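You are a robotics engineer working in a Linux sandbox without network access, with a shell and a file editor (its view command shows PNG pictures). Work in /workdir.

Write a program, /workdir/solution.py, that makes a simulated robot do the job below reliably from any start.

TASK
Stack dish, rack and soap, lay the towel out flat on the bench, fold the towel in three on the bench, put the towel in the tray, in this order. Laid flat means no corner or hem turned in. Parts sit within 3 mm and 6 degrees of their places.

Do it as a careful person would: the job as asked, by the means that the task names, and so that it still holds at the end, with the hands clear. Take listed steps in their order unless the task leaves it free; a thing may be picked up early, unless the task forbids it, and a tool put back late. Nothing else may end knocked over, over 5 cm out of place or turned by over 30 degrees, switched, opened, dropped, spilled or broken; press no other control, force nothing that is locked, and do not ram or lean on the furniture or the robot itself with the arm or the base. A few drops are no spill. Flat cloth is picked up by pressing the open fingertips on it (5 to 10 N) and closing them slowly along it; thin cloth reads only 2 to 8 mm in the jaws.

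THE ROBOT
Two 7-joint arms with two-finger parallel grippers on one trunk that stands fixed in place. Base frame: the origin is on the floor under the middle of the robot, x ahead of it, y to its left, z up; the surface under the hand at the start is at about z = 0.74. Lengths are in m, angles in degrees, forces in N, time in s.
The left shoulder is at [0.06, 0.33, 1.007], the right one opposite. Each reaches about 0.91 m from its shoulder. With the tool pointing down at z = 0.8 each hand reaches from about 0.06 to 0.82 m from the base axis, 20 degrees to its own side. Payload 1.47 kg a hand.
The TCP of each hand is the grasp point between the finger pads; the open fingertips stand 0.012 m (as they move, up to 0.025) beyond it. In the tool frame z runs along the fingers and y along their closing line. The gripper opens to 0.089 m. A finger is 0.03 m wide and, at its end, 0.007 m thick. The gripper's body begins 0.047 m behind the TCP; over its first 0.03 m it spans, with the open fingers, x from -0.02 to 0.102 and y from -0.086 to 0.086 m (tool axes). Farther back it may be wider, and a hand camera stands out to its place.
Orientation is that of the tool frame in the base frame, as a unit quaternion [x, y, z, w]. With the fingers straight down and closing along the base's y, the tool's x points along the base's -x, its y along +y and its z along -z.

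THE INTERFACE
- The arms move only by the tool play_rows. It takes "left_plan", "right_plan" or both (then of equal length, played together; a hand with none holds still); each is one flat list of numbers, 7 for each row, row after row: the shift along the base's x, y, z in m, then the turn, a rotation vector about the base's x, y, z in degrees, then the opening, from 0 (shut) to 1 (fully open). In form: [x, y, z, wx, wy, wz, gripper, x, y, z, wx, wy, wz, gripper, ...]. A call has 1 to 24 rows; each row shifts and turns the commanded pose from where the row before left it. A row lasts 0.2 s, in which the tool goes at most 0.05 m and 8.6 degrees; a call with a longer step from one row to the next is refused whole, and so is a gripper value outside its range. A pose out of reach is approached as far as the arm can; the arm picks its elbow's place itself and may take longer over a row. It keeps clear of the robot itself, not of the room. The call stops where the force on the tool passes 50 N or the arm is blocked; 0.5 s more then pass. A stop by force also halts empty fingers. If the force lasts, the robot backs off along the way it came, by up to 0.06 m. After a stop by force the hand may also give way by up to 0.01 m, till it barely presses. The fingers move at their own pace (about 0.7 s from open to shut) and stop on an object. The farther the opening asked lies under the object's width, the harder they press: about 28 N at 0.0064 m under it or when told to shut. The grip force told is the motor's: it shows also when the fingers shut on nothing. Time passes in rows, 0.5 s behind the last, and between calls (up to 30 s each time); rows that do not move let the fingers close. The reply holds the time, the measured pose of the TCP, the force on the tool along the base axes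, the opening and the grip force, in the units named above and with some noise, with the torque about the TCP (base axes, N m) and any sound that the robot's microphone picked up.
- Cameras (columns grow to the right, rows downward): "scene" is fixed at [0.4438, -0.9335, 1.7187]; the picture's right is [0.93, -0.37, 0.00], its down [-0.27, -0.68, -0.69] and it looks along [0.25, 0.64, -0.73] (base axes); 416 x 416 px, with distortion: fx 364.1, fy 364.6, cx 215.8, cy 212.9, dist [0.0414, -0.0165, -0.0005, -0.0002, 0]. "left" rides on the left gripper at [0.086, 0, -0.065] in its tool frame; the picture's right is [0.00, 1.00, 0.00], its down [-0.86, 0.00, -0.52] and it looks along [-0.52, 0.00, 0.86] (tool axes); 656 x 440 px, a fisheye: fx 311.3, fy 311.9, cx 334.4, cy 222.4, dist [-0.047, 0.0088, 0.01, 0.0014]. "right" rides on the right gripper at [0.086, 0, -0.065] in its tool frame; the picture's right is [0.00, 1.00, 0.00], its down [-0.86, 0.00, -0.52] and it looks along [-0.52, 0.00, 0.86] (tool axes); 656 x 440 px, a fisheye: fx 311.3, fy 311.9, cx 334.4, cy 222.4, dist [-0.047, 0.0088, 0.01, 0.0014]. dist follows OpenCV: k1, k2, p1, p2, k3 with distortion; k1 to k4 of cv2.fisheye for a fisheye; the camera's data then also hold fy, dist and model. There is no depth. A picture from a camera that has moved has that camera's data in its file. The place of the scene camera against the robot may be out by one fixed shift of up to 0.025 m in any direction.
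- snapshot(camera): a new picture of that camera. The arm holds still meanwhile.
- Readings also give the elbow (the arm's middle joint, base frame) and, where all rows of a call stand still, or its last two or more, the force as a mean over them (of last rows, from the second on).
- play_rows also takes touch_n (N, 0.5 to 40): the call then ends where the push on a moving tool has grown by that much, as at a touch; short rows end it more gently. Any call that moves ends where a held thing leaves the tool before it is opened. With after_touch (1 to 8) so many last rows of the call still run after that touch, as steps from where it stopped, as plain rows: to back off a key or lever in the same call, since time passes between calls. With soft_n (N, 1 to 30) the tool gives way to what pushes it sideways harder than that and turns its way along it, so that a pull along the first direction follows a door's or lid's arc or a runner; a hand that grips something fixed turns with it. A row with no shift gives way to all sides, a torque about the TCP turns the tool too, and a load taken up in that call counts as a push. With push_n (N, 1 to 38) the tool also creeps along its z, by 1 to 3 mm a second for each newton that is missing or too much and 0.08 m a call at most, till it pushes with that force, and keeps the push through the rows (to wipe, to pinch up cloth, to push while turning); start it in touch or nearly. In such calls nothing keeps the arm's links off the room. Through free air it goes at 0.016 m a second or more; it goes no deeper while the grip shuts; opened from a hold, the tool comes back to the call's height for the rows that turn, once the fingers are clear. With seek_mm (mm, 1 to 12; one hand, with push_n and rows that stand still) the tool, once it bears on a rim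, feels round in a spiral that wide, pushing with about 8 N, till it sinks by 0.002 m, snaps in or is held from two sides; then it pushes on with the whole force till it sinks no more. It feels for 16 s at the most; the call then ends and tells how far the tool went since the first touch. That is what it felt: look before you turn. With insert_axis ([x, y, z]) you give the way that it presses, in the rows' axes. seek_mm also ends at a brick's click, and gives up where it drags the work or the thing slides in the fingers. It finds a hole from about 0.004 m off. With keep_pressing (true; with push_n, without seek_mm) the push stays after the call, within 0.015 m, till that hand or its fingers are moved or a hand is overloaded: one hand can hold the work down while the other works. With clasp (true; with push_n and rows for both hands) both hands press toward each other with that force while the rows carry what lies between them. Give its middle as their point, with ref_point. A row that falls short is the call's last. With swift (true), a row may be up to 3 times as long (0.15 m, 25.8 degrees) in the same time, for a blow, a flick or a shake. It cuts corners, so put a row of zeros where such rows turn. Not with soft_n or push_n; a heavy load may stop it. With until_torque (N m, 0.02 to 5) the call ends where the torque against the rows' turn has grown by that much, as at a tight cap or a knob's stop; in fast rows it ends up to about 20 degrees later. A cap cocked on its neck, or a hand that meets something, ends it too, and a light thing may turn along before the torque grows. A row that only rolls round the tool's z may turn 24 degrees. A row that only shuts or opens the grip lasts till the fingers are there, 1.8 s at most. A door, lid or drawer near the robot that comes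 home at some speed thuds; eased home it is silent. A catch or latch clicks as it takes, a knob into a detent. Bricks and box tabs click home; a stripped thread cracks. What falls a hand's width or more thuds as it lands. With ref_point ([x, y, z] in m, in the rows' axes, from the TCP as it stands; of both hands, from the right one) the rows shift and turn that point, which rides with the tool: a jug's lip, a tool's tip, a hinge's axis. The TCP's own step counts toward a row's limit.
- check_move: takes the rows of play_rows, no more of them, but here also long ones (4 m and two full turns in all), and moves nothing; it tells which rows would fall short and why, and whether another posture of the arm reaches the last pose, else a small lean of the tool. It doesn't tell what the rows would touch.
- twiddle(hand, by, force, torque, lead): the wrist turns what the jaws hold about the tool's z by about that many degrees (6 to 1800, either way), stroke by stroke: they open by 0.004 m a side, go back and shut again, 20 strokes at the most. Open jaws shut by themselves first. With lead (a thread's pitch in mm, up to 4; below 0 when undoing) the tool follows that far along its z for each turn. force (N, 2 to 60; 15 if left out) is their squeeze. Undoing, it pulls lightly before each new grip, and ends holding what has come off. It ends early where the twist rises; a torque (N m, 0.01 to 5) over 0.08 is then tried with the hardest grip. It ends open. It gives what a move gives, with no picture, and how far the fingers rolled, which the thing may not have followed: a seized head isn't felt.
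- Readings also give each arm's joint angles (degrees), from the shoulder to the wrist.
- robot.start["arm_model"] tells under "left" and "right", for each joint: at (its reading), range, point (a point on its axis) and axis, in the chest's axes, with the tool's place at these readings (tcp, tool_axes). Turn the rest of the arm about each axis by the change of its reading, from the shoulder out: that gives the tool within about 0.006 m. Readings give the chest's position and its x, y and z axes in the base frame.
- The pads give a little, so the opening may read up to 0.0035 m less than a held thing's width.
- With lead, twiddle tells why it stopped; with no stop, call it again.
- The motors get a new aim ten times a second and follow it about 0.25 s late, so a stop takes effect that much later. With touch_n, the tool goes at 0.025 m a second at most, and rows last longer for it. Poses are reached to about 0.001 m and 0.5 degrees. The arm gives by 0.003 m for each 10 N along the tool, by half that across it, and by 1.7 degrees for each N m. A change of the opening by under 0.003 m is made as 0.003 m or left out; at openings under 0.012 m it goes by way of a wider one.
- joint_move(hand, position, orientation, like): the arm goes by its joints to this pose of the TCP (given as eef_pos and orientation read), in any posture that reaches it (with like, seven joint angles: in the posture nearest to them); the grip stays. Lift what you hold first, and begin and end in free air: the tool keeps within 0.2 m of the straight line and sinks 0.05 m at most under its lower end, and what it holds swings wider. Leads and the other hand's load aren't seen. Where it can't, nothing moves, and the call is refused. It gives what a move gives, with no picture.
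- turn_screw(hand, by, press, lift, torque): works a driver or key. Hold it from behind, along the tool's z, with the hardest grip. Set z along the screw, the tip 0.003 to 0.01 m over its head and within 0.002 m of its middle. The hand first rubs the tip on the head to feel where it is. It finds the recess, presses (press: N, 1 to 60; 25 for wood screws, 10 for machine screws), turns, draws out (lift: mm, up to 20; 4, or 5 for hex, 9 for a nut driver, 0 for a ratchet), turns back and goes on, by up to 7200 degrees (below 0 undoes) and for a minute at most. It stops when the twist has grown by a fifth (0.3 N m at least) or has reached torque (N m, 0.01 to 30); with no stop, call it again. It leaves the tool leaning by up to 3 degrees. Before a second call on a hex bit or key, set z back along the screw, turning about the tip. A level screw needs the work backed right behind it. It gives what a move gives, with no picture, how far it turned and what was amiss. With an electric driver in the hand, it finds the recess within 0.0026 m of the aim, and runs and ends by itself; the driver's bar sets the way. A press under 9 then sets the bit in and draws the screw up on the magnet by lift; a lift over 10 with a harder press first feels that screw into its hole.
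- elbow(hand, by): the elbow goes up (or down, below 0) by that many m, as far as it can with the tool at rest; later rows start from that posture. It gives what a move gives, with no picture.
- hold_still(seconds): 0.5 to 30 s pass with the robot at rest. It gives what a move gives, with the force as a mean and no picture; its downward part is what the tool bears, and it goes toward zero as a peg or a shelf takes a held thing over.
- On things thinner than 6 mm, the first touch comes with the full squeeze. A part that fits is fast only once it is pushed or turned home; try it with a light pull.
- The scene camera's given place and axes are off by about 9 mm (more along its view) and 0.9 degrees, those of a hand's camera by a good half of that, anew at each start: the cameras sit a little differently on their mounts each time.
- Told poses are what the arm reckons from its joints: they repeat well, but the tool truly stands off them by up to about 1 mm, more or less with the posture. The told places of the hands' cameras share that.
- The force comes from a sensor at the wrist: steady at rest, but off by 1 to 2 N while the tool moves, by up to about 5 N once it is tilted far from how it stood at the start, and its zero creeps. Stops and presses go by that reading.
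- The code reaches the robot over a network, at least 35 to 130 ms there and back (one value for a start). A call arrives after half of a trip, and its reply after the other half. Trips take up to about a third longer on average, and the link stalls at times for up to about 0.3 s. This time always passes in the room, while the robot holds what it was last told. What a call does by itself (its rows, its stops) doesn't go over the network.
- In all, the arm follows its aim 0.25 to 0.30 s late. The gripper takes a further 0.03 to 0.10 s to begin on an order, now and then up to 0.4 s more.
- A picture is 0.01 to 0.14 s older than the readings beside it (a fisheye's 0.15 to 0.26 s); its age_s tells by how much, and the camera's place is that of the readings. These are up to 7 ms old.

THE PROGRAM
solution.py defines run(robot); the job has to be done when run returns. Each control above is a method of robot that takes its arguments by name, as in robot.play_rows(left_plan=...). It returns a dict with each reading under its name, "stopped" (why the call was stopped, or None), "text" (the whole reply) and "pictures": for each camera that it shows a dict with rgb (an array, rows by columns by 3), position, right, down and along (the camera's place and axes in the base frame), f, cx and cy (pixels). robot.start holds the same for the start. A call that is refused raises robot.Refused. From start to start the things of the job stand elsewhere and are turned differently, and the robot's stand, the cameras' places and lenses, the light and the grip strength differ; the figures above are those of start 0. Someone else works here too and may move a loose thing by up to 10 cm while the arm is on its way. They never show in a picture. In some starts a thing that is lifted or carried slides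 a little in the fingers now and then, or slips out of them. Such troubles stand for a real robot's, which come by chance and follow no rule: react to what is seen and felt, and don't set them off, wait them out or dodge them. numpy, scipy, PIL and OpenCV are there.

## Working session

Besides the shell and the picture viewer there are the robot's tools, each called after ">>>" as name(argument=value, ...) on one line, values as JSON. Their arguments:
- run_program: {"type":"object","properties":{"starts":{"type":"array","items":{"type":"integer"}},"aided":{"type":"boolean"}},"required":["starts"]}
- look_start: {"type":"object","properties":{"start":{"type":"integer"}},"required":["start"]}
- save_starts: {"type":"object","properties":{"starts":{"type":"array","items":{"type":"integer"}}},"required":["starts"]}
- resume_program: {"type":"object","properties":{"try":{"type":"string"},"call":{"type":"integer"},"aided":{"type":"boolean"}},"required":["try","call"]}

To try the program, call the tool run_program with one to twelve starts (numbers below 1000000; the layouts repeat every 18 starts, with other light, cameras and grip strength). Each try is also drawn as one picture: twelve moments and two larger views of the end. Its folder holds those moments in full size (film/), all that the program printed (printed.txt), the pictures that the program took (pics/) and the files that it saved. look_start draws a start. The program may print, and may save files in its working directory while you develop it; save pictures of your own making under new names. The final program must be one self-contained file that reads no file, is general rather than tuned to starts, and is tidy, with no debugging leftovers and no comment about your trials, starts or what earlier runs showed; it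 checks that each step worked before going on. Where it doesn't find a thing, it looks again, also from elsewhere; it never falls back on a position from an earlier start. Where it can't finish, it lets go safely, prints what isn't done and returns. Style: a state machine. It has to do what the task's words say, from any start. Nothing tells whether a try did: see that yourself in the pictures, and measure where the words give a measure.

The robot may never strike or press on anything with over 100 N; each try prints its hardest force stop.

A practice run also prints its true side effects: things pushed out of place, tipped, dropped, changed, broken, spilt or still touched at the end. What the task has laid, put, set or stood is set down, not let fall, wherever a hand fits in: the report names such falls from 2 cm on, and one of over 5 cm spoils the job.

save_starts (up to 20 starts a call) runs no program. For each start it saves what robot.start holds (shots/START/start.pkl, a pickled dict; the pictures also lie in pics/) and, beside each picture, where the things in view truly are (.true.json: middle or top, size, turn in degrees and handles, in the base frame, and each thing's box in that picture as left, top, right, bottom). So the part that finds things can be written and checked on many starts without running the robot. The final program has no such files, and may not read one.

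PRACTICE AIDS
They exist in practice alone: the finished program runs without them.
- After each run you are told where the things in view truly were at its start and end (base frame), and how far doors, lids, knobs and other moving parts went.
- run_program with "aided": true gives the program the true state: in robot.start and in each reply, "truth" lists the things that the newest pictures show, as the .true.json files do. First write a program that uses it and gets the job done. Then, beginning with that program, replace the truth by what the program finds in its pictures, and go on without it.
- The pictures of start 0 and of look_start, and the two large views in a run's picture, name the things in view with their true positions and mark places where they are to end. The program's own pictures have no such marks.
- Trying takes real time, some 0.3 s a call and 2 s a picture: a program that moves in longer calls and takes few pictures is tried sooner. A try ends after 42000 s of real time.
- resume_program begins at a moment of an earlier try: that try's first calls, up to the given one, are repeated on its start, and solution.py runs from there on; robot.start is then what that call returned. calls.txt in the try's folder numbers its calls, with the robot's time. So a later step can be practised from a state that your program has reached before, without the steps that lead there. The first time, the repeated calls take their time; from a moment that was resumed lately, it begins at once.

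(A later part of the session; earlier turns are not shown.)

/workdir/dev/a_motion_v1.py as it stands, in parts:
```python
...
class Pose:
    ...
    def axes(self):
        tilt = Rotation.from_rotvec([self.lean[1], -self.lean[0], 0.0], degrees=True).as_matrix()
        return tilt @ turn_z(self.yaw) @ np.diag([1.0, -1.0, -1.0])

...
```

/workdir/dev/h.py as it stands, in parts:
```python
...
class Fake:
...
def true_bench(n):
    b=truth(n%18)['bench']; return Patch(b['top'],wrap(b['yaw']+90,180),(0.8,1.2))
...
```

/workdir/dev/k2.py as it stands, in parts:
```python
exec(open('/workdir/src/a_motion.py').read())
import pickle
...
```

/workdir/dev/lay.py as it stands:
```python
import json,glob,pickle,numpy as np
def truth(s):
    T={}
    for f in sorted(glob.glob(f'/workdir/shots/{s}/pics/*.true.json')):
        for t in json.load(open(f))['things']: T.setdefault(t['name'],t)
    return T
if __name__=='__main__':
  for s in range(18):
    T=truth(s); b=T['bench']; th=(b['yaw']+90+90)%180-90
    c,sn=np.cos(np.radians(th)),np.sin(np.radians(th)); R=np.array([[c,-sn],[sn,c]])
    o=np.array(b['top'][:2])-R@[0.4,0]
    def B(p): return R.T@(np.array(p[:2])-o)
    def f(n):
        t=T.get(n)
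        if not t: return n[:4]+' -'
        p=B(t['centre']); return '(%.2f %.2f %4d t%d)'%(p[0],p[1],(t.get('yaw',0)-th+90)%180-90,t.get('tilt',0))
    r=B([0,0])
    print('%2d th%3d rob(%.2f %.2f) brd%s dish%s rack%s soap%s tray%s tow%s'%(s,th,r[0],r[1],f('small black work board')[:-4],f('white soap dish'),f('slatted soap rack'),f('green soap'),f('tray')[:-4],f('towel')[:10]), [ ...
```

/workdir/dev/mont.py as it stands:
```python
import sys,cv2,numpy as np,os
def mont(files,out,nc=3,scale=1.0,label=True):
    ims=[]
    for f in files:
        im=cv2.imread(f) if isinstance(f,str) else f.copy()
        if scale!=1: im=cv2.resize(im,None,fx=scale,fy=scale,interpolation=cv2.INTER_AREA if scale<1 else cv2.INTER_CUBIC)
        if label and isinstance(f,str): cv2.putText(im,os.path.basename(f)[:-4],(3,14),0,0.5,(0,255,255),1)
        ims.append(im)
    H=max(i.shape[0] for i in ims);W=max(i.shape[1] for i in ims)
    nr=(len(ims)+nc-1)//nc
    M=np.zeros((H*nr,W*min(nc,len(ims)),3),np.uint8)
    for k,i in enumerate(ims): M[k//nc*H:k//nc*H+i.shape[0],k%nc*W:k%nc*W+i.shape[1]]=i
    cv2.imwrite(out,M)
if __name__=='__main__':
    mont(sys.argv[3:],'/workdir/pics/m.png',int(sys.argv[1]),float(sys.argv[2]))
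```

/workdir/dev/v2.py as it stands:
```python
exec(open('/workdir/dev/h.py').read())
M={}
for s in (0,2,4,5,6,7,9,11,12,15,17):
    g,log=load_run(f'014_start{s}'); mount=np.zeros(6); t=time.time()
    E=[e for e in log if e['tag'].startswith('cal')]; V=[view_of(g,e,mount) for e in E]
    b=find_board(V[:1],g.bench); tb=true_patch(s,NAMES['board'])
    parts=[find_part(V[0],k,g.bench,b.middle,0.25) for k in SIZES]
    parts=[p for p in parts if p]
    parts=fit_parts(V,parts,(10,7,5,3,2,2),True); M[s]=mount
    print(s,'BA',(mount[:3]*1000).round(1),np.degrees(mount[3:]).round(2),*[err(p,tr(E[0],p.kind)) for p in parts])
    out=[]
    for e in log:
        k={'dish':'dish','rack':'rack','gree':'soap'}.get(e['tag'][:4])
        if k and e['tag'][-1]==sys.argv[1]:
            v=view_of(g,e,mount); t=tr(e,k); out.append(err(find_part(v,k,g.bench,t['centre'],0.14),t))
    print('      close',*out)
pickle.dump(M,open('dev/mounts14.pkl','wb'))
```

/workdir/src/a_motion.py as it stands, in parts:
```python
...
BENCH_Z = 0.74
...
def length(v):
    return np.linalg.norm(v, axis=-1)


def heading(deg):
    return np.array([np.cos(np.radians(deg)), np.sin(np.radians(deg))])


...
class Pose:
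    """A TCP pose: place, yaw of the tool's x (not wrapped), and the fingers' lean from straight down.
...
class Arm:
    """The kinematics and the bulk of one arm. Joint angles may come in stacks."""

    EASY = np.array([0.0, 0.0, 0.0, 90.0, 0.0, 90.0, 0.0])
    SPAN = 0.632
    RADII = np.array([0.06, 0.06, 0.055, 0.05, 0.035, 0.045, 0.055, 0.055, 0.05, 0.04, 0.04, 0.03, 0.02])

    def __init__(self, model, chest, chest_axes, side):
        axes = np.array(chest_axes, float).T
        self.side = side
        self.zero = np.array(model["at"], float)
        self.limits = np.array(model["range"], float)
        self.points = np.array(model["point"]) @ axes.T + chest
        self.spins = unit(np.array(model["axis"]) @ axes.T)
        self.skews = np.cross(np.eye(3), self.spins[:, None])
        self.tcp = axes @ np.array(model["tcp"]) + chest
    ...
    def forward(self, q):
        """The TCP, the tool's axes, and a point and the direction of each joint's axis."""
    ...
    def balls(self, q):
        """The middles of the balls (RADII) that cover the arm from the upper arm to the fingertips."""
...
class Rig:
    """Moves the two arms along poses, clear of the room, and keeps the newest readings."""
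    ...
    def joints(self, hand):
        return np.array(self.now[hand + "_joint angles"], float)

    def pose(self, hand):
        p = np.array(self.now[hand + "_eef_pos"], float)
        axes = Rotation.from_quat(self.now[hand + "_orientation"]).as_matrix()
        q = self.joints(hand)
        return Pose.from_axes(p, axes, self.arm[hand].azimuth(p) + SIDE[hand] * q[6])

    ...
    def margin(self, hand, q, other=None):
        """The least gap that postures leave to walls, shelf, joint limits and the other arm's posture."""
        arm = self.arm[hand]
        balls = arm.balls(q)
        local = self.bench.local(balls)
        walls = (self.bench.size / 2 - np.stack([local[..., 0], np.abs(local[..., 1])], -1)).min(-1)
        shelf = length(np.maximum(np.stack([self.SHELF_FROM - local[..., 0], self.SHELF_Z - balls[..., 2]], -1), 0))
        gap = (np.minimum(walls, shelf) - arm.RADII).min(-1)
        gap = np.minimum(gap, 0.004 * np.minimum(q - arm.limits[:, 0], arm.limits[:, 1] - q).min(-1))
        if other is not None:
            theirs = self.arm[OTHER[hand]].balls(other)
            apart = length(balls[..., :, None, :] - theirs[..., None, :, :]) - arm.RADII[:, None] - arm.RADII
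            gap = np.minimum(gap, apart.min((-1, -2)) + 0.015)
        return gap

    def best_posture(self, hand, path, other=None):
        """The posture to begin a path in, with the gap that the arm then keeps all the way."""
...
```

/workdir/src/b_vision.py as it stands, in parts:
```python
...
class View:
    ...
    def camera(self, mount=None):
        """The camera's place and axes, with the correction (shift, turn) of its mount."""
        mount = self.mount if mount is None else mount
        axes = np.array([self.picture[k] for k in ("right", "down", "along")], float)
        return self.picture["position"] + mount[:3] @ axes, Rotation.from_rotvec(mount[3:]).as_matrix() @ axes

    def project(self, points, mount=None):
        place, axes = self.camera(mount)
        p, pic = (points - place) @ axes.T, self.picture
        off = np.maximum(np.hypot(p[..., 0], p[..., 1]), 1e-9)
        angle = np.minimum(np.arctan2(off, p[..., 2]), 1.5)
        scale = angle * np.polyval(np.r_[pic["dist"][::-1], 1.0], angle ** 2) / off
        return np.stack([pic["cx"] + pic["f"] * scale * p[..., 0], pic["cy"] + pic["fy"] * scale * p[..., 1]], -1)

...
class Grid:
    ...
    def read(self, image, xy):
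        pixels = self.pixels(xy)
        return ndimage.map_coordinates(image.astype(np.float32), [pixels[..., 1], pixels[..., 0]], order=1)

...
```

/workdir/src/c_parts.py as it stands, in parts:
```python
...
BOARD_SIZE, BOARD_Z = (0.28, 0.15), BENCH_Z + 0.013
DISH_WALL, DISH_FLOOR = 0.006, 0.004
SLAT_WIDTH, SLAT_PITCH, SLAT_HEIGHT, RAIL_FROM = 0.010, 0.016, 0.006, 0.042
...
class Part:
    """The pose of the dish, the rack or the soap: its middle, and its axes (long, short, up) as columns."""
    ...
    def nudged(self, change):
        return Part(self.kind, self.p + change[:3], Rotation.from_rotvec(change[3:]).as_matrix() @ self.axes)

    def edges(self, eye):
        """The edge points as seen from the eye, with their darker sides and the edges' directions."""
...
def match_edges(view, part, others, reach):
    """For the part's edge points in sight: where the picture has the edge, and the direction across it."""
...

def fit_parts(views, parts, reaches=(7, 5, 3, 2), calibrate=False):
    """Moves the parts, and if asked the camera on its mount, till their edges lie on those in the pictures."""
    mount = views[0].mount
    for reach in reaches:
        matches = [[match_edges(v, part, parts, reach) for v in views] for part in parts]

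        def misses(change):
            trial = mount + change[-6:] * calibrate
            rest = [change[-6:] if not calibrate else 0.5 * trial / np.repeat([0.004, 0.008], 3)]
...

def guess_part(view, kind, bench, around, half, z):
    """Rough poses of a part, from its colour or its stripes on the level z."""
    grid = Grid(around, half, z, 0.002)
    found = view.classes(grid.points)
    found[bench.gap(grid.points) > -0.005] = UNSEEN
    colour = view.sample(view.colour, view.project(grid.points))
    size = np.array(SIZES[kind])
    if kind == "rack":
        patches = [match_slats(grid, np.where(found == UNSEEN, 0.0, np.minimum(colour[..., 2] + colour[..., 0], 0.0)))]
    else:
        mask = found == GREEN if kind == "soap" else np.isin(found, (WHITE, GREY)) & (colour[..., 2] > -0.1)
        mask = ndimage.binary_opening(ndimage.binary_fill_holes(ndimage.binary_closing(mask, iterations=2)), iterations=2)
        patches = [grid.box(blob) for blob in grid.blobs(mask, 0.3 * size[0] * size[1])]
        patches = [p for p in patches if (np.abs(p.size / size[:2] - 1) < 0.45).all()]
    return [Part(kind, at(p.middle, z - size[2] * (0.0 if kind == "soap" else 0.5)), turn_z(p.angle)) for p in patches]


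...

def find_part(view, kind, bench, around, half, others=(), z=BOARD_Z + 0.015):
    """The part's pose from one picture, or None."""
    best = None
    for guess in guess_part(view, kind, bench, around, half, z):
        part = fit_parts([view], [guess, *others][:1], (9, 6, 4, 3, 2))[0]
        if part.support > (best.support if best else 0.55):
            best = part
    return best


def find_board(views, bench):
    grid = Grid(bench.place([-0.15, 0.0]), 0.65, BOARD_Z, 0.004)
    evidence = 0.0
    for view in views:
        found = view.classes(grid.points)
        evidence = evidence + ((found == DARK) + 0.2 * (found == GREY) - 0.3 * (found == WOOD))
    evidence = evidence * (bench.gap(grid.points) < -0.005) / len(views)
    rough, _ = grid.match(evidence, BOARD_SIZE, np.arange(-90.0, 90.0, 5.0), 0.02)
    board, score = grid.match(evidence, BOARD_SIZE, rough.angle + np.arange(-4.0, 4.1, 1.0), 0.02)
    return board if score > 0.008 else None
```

View /workdir/pics/m.png

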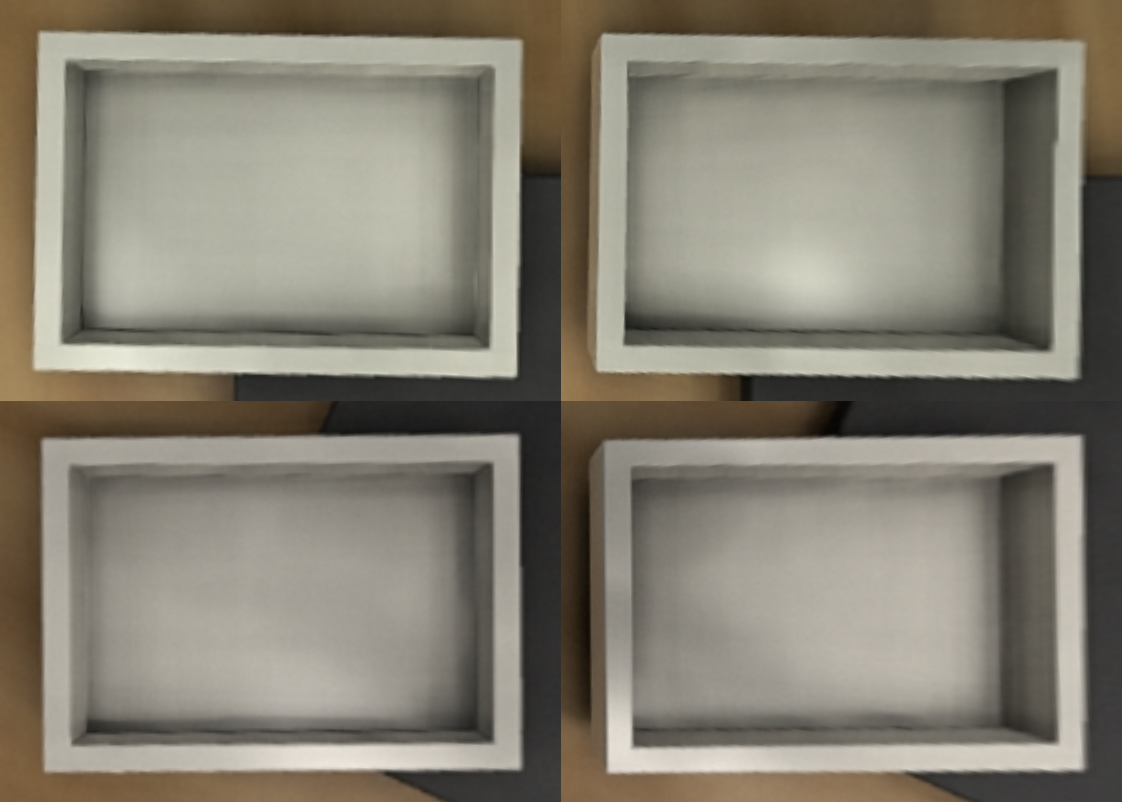

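```bash
cd /workdir
python3 - <<'EOF'
import re
p='/workdir/src/c_parts.py'; s=open(p).read()
s=s.replace("DISH_WALL, DISH_FLOOR = 0.006, 0.004","DISH_WALL, DISH_FLOOR = 0.0068, 0.0055")
a=s.index("def fit_parts"); b=s.index("def guess_part")
s=s[:a]+'''def fit_parts(views, parts, reaches=(7, 5, 3, 2), level=(), heights=None, calibrate=False):
    """Moves the parts, and if asked the camera on its mount, till their edges lie on those in the pictures.

    The kinds in `level` are known to lie level, and those in `heights` to have their middles that high.
    """
    mount = views[0].mount
    for reach in reaches:
        matches = [[match_edges(v, part, parts, reach) for v in views] for part in parts]

        def misses(change):
            trial = mount + change[-6:] * calibrate
            rest = [0.5 * trial / np.repeat([0.004, 0.008], 3) if calibrate else change[-6:]]
            for k, part in enumerate(parts):
                own = change[6 * k:6 * k + 6]
                moved = part.nudged(own)
                rest.append(own / np.repeat([0.01, 0.15], 3))
                if part.kind in level:
                    rest.append(np.tile(moved.axes[:2, 2] / 0.05, 100))
                if part.kind in (heights or {}):
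                    rest.append(np.full(100, (moved.p[2] - heights[part.kind]) / 0.01))
                for view, (_, found, pixels, normal) in zip(views, matches[k]):
                    seen_at = view.project(moved.edges(view.camera(trial)[0])[0], trial)
                    rest.append(((seen_at - pixels) * normal).sum(-1)[found])
            return np.concatenate(rest)

        change = optimize.least_squares(misses, np.zeros(6 * len(parts) + 6), loss="cauchy", f_scale=0.25 * reach,
                                        x_scale=0.001, max_nfev=8).x
        parts = [part.nudged(change[6 * k:6 * k + 6]) for k, part in enumerate(parts)]
        mount += change[-6:] * calibrate
    for part in parts:
        hits = sight = 0
        for view in views:
            in_sight, found, pixels, _ = match_edges(view, part, parts, 2)
            hits += (found & (length(view.project(part.edges(view.camera()[0])[0]) - pixels) < 1.0)).sum()
            sight += in_sight.sum()
        part.support = hits / max(sight, 0.25 * len(views) * len(Part.MARKS[part.kind][0]))
    return parts


def calibrate(views, parts):
    """Finds how the camera sits on its mount from pictures of the parts that were taken all round."""
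    parts = fit_parts(views, parts, (10, 7, 5, 3), calibrate=True)
    parts = [refit(views, part) for part in parts]
    heights = {}
    for part in parts:
        resting = min((z + part.size[2] / 2 for z in (BENCH_Z, BOARD_Z)), key=lambda z: abs(z - part.p[2]))
        if part.tilt < 5 and abs(resting - part.p[2]) < 0.0045:
            heights[part.kind] = resting
    return fit_parts(views, parts, (3, 2, 2), list(heights), heights, calibrate=True)


def refit(views, guess):
    """Fits one part; where its edges do not all match, also from guesses that are tilted."""
    best = fit_parts(views, [guess], (9, 6, 4, 3, 2))[0]
    for angle in (0, 180, 90, 270, 45, 135, 225, 315):
        if best.support > 0.93:
            break
        tilted = guess.nudged(np.r_[0.0, 0.0, 0.0, 0.22 * heading(guess.yaw + angle), 0.0])
        best = max(best, fit_parts(views, [tilted], (7, 4, 3, 2))[0], key=lambda part: part.support)
    return best


'''+s[b:]
a=s.index("def find_part"); b=s.index("def find_board")
s=s[:a]+'''def find_part(view, kind, bench, around, half, z=BOARD_Z + 0.015):
    """The part's pose from one picture, or None."""
    parts = [refit([view], guess) for guess in guess_part(view, kind, bench, around, half, z)]
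    return max((part for part in parts if part.support > 0.6), key=lambda part: part.support, default=None)


'''+s[b:]
open(p,'w').write(s)

p='/workdir/src/a_motion.py'; s=open(p).read()
s=s.replace('''        gap = (np.minimum(walls, shelf) - arm.RADII).min(-1)
''','''        floor = balls[..., 2] - BENCH_Z - arm.HEADROOM
        gap = (np.minimum(np.minimum(walls, shelf), floor) - arm.RADII).min(-1)
''')
s=s.replace('''0.04, 0.04, 0.03, 0.02])
''','''0.04, 0.04, 0.03, 0.02])
    HEADROOM = np.array([0.1] * 7 + [0.05, 0.0] + [-0.1] * 4)
''')
s=s.replace("to walls, shelf, joint limits","to walls, shelf, bench, joint limits")
open(p,'w').write(s)
p='/workdir/dev/v2.py'; s=open(p).read()
s=s.replace("parts=fit_parts(V,parts,(10,7,5,3,2,2),True)","parts=calibrate(V,parts)").replace("*out)","*out,'%.1f'%(time.time()-t0))").replace("t=time.time()","t0=time.time()")
open(p,'w').write(s)
EOF
python3 dev/v2.py 1
cat > dev/k7.py <<'EOF'
exec(open('/workdir/dev/h.py').read())
r=Fake(3); g=Rig(r); g.bench=true_bench(3); h='right'; q=g.joints(h); P=Pose([0.42,-0.3,1.05]); print(q,g.pose(h).yaw)
q1,gap=g.best_posture(h,[P]); print(q1,gap); print(g.margin(h,np.linspace(q,q1,25),g.joints('left')), g.arm[h].forward(np.linspace(q,q1,25))[0][:,2])
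EOF
python3 dev/k7.py
```

```text
0 BA [2.6 5.8 4.5] [-0.39  0.6   0.42] (-0.3 -0.2 -0.5 y0.1 t10/10 s1.00) (0.3 -0.1 -0.7 y-0.3 t0/0 s0.97) (-0.5 -0.1 -1.4 y-0.3 t0/0 s0.99)
      close (-0.1 -0.1 0.3 y0.1 t10/10 s0.99) (0.5 -0.6 -1.2 y-0.3 t0/0 s0.97) (-0.2 -0.1 -0.5 y0.4 t0/0 s1.00) 3.8
2 BA [-5.5  0.   7.8] [ 0.01  0.04 -0.33] (-0.0 -1.7 1.3 y-0.1 t18/18 s1.00) (-0.9 -0.8 1.1 y-0.3 t8/8 s0.91) (-0.8 -0.5 -0.0 y-0.2 t0/0 s0.97)
      close (0.2 -0.6 1.9 y-0.2 t18/18 s0.99) (-0.1 -0.5 0.3 y-0.4 t8/8 s0.82) (-0.6 0.5 -0.1 y-0.2 t0/0 s1.00) 6.9
4 BA [-2.9  5.5  9.2] [ 0.57 -0.34 -0.19] (1.0 -0.1 1.1 y0.7 t0/0 s1.00) (0.8 0.1 1.2 y0.1 t9/8 s0.96) (-0.2 -0.6 -0.6 y0.3 t0/0 s1.00)
      close (1.0 -1.1 0.8 y0.7 t0/0 s1.00) (0.5 -0.1 0.2 y-0.0 t8/8 s0.90) (0.1 0.5 0.1 y0.3 t0/0 s1.00) 4.5
5 BA [-0.   2.9 -8.6] [-0.15 -0.75  0.24] (-0.8 -0.5 0.6 y-0.3 t10/9 s0.98) (-0.5 0.5 -0.8 y-0.3 t8/8 s0.99) (-1.0 0.2 -0.7 y0.4 t0/0 s1.00)
      close (-0.9 -0.3 -0.1 y-0.2 t9/9 s0.94) (-0.9 0.2 -0.7 y-0.4 t8/8 s0.91) (-0.7 -0.4 -0.2 y0.3 t1/0 s1.00) 4.5
6 BA [0.6 3.9 2.3] [-0.27 -0.49  1.2 ] (2.1 1.3 0.9 y1.0 t0/0 s1.00) (0.2 -0.4 0.3 y1.3 t8/8 s0.95) (-1.2 -1.3 -1.4 y1.5 t0/0 s1.00)
      close (-0.4 -2.0 0.9 y0.9 t1/0 s1.00) (1.4 0.6 0.4 y1.4 t9/8 s0.95) (-1.3 -0.2 0.0 y1.4 t1/0 s1.00) 4.5
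7 BA [-2.8 -3.6 -3.8] [ 1.1  -0.47 -1.13] (1.0 0.1 0.1 y-0.4 t0/0 s0.99) (-0.0 1.0 -0.6 y-0.7 t7/8 s0.85) (-0.4 0.4 -1.0 y-0.1 t0/0 s0.98)
      close (0.8 1.0 0.1 y-0.5 t0/0 s0.99) (0.0 0.5 -0.5 y-0.5 t8/8 s0.89) (0.6 0.3 -0.2 y-0.0 t1/0 s1.00) 5.6
9 BA [-1.8  5.4 -2.6] [-0.15 -0.27 -0.  ] (-0.2 -0.0 1.4 y0.6 t0/0 s1.00) (0.3 -1.1 1.6 y0.2 t8/8 s0.95) (-0.4 -1.1 0.3 y-0.2 t0/0 s0.98)
      close (-0.3 -0.0 1.8 y0.5 t0/0 s1.00) (0.2 -0.3 1.3 y0.3 t8/8 s0.97) (-0.9 0.3 0.9 y-0.1 t1/0 s1.00) 3.7
11 BA [-1.   0.6 -8.9] [ 0.33 -1.   -0.21] (-0.7 1.3 -0.6 y0.4 t0/0 s1.00) (0.2 -0.5 -0.9 y0.2 t0/0 s0.95) (-1.4 -0.1 -1.7 y0.9 t0/0 s0.99)
      close (-0.3 0.0 -0.7 y0.3 t0/0 s1.00) (0.3 -0.9 -1.1 y0.2 t0/0 s0.92) (-1.2 0.2 -1.2 y0.9 t2/0 s1.00) 3.5
12 BA [0.3 5.1 4.8] [ 0.   -0.49 -0.11] (-0.6 1.7 0.4 y-0.1 t13/13 s1.00) (0.3 0.0 -0.1 y0.4 t0/0 s0.97) (-0.1 -0.1 -0.3 y0.0 t0/0 s0.99)
      close (0.9 1.3 -0.6 y0.1 t0/0 s1.00) (0.9 0.2 -0.5 y0.4 t0/0 s0.96) (0.5 -0.1 -0.0 y0.1 t1/0 s1.00) 3.4
15 BA [ 0.1 -4.3 -0.9] [ 0.2  -0.11 -0.24] (0.4 0.9 0.0 y0.4 t0/0 s1.00) (0.0 0.9 -0.4 y-0.3 t8/8 s0.99) (-0.1 -0.1 -0.9 y-0.5 t0/0 s0.98)
      close (1.0 1.4 0.0 y0.4 t0/0 s1.00) (0.6 1.7 -0.2 y-0.1 t8/8 s0.90) (0.7 -0.1 -0.4 y-0.3 t1/0 s1.00) 3.7
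17 BA [-2.1 -2.   3.1] [ 0.21 -0.21 -0.09] (0.2 -0.4 -0.2 y-0.3 t0/0 s1.00) (-0.0 -0.1 -1.4 y0.1 t8/8 s0.96) (-0.1 -1.6 -2.5 y0.0 t15/14 s1.00)
      close (0.5 -1.6 -0.4 y-0.3 t0/0 s1.00) (0.1 -0.5 -1.0 y0.0 t8/8 s0.96) (0.4 -1.1 -1.0 y0.4 t14/14 s1.00) 3.9
[  42.6    3.7    5.9   91.6   -0.4   84.7 -131.4] 180.0
[  4.749 -22.944  -0.    125.778   0.001  77.172   4.757] 0.022061571348450923
[0.158 0.155 0.151 0.148 0.146 0.143 0.141 0.14  0.139 0.138 0.138 0.127 0.116 0.106 0.096 0.086 0.077 0.069 0.061 0.053 0.046 0.039 0.033 0.027 0.022] [1.095 1.094 1.094 1.093 1.092 1.091 1.09  1.088 1.087 1.085 1.084 1.082 1.08  1.078 1.076 1.074 1.072 1.07  1.067 1.065 1.062 1.059 1.056 1.053 1.05 ]
```

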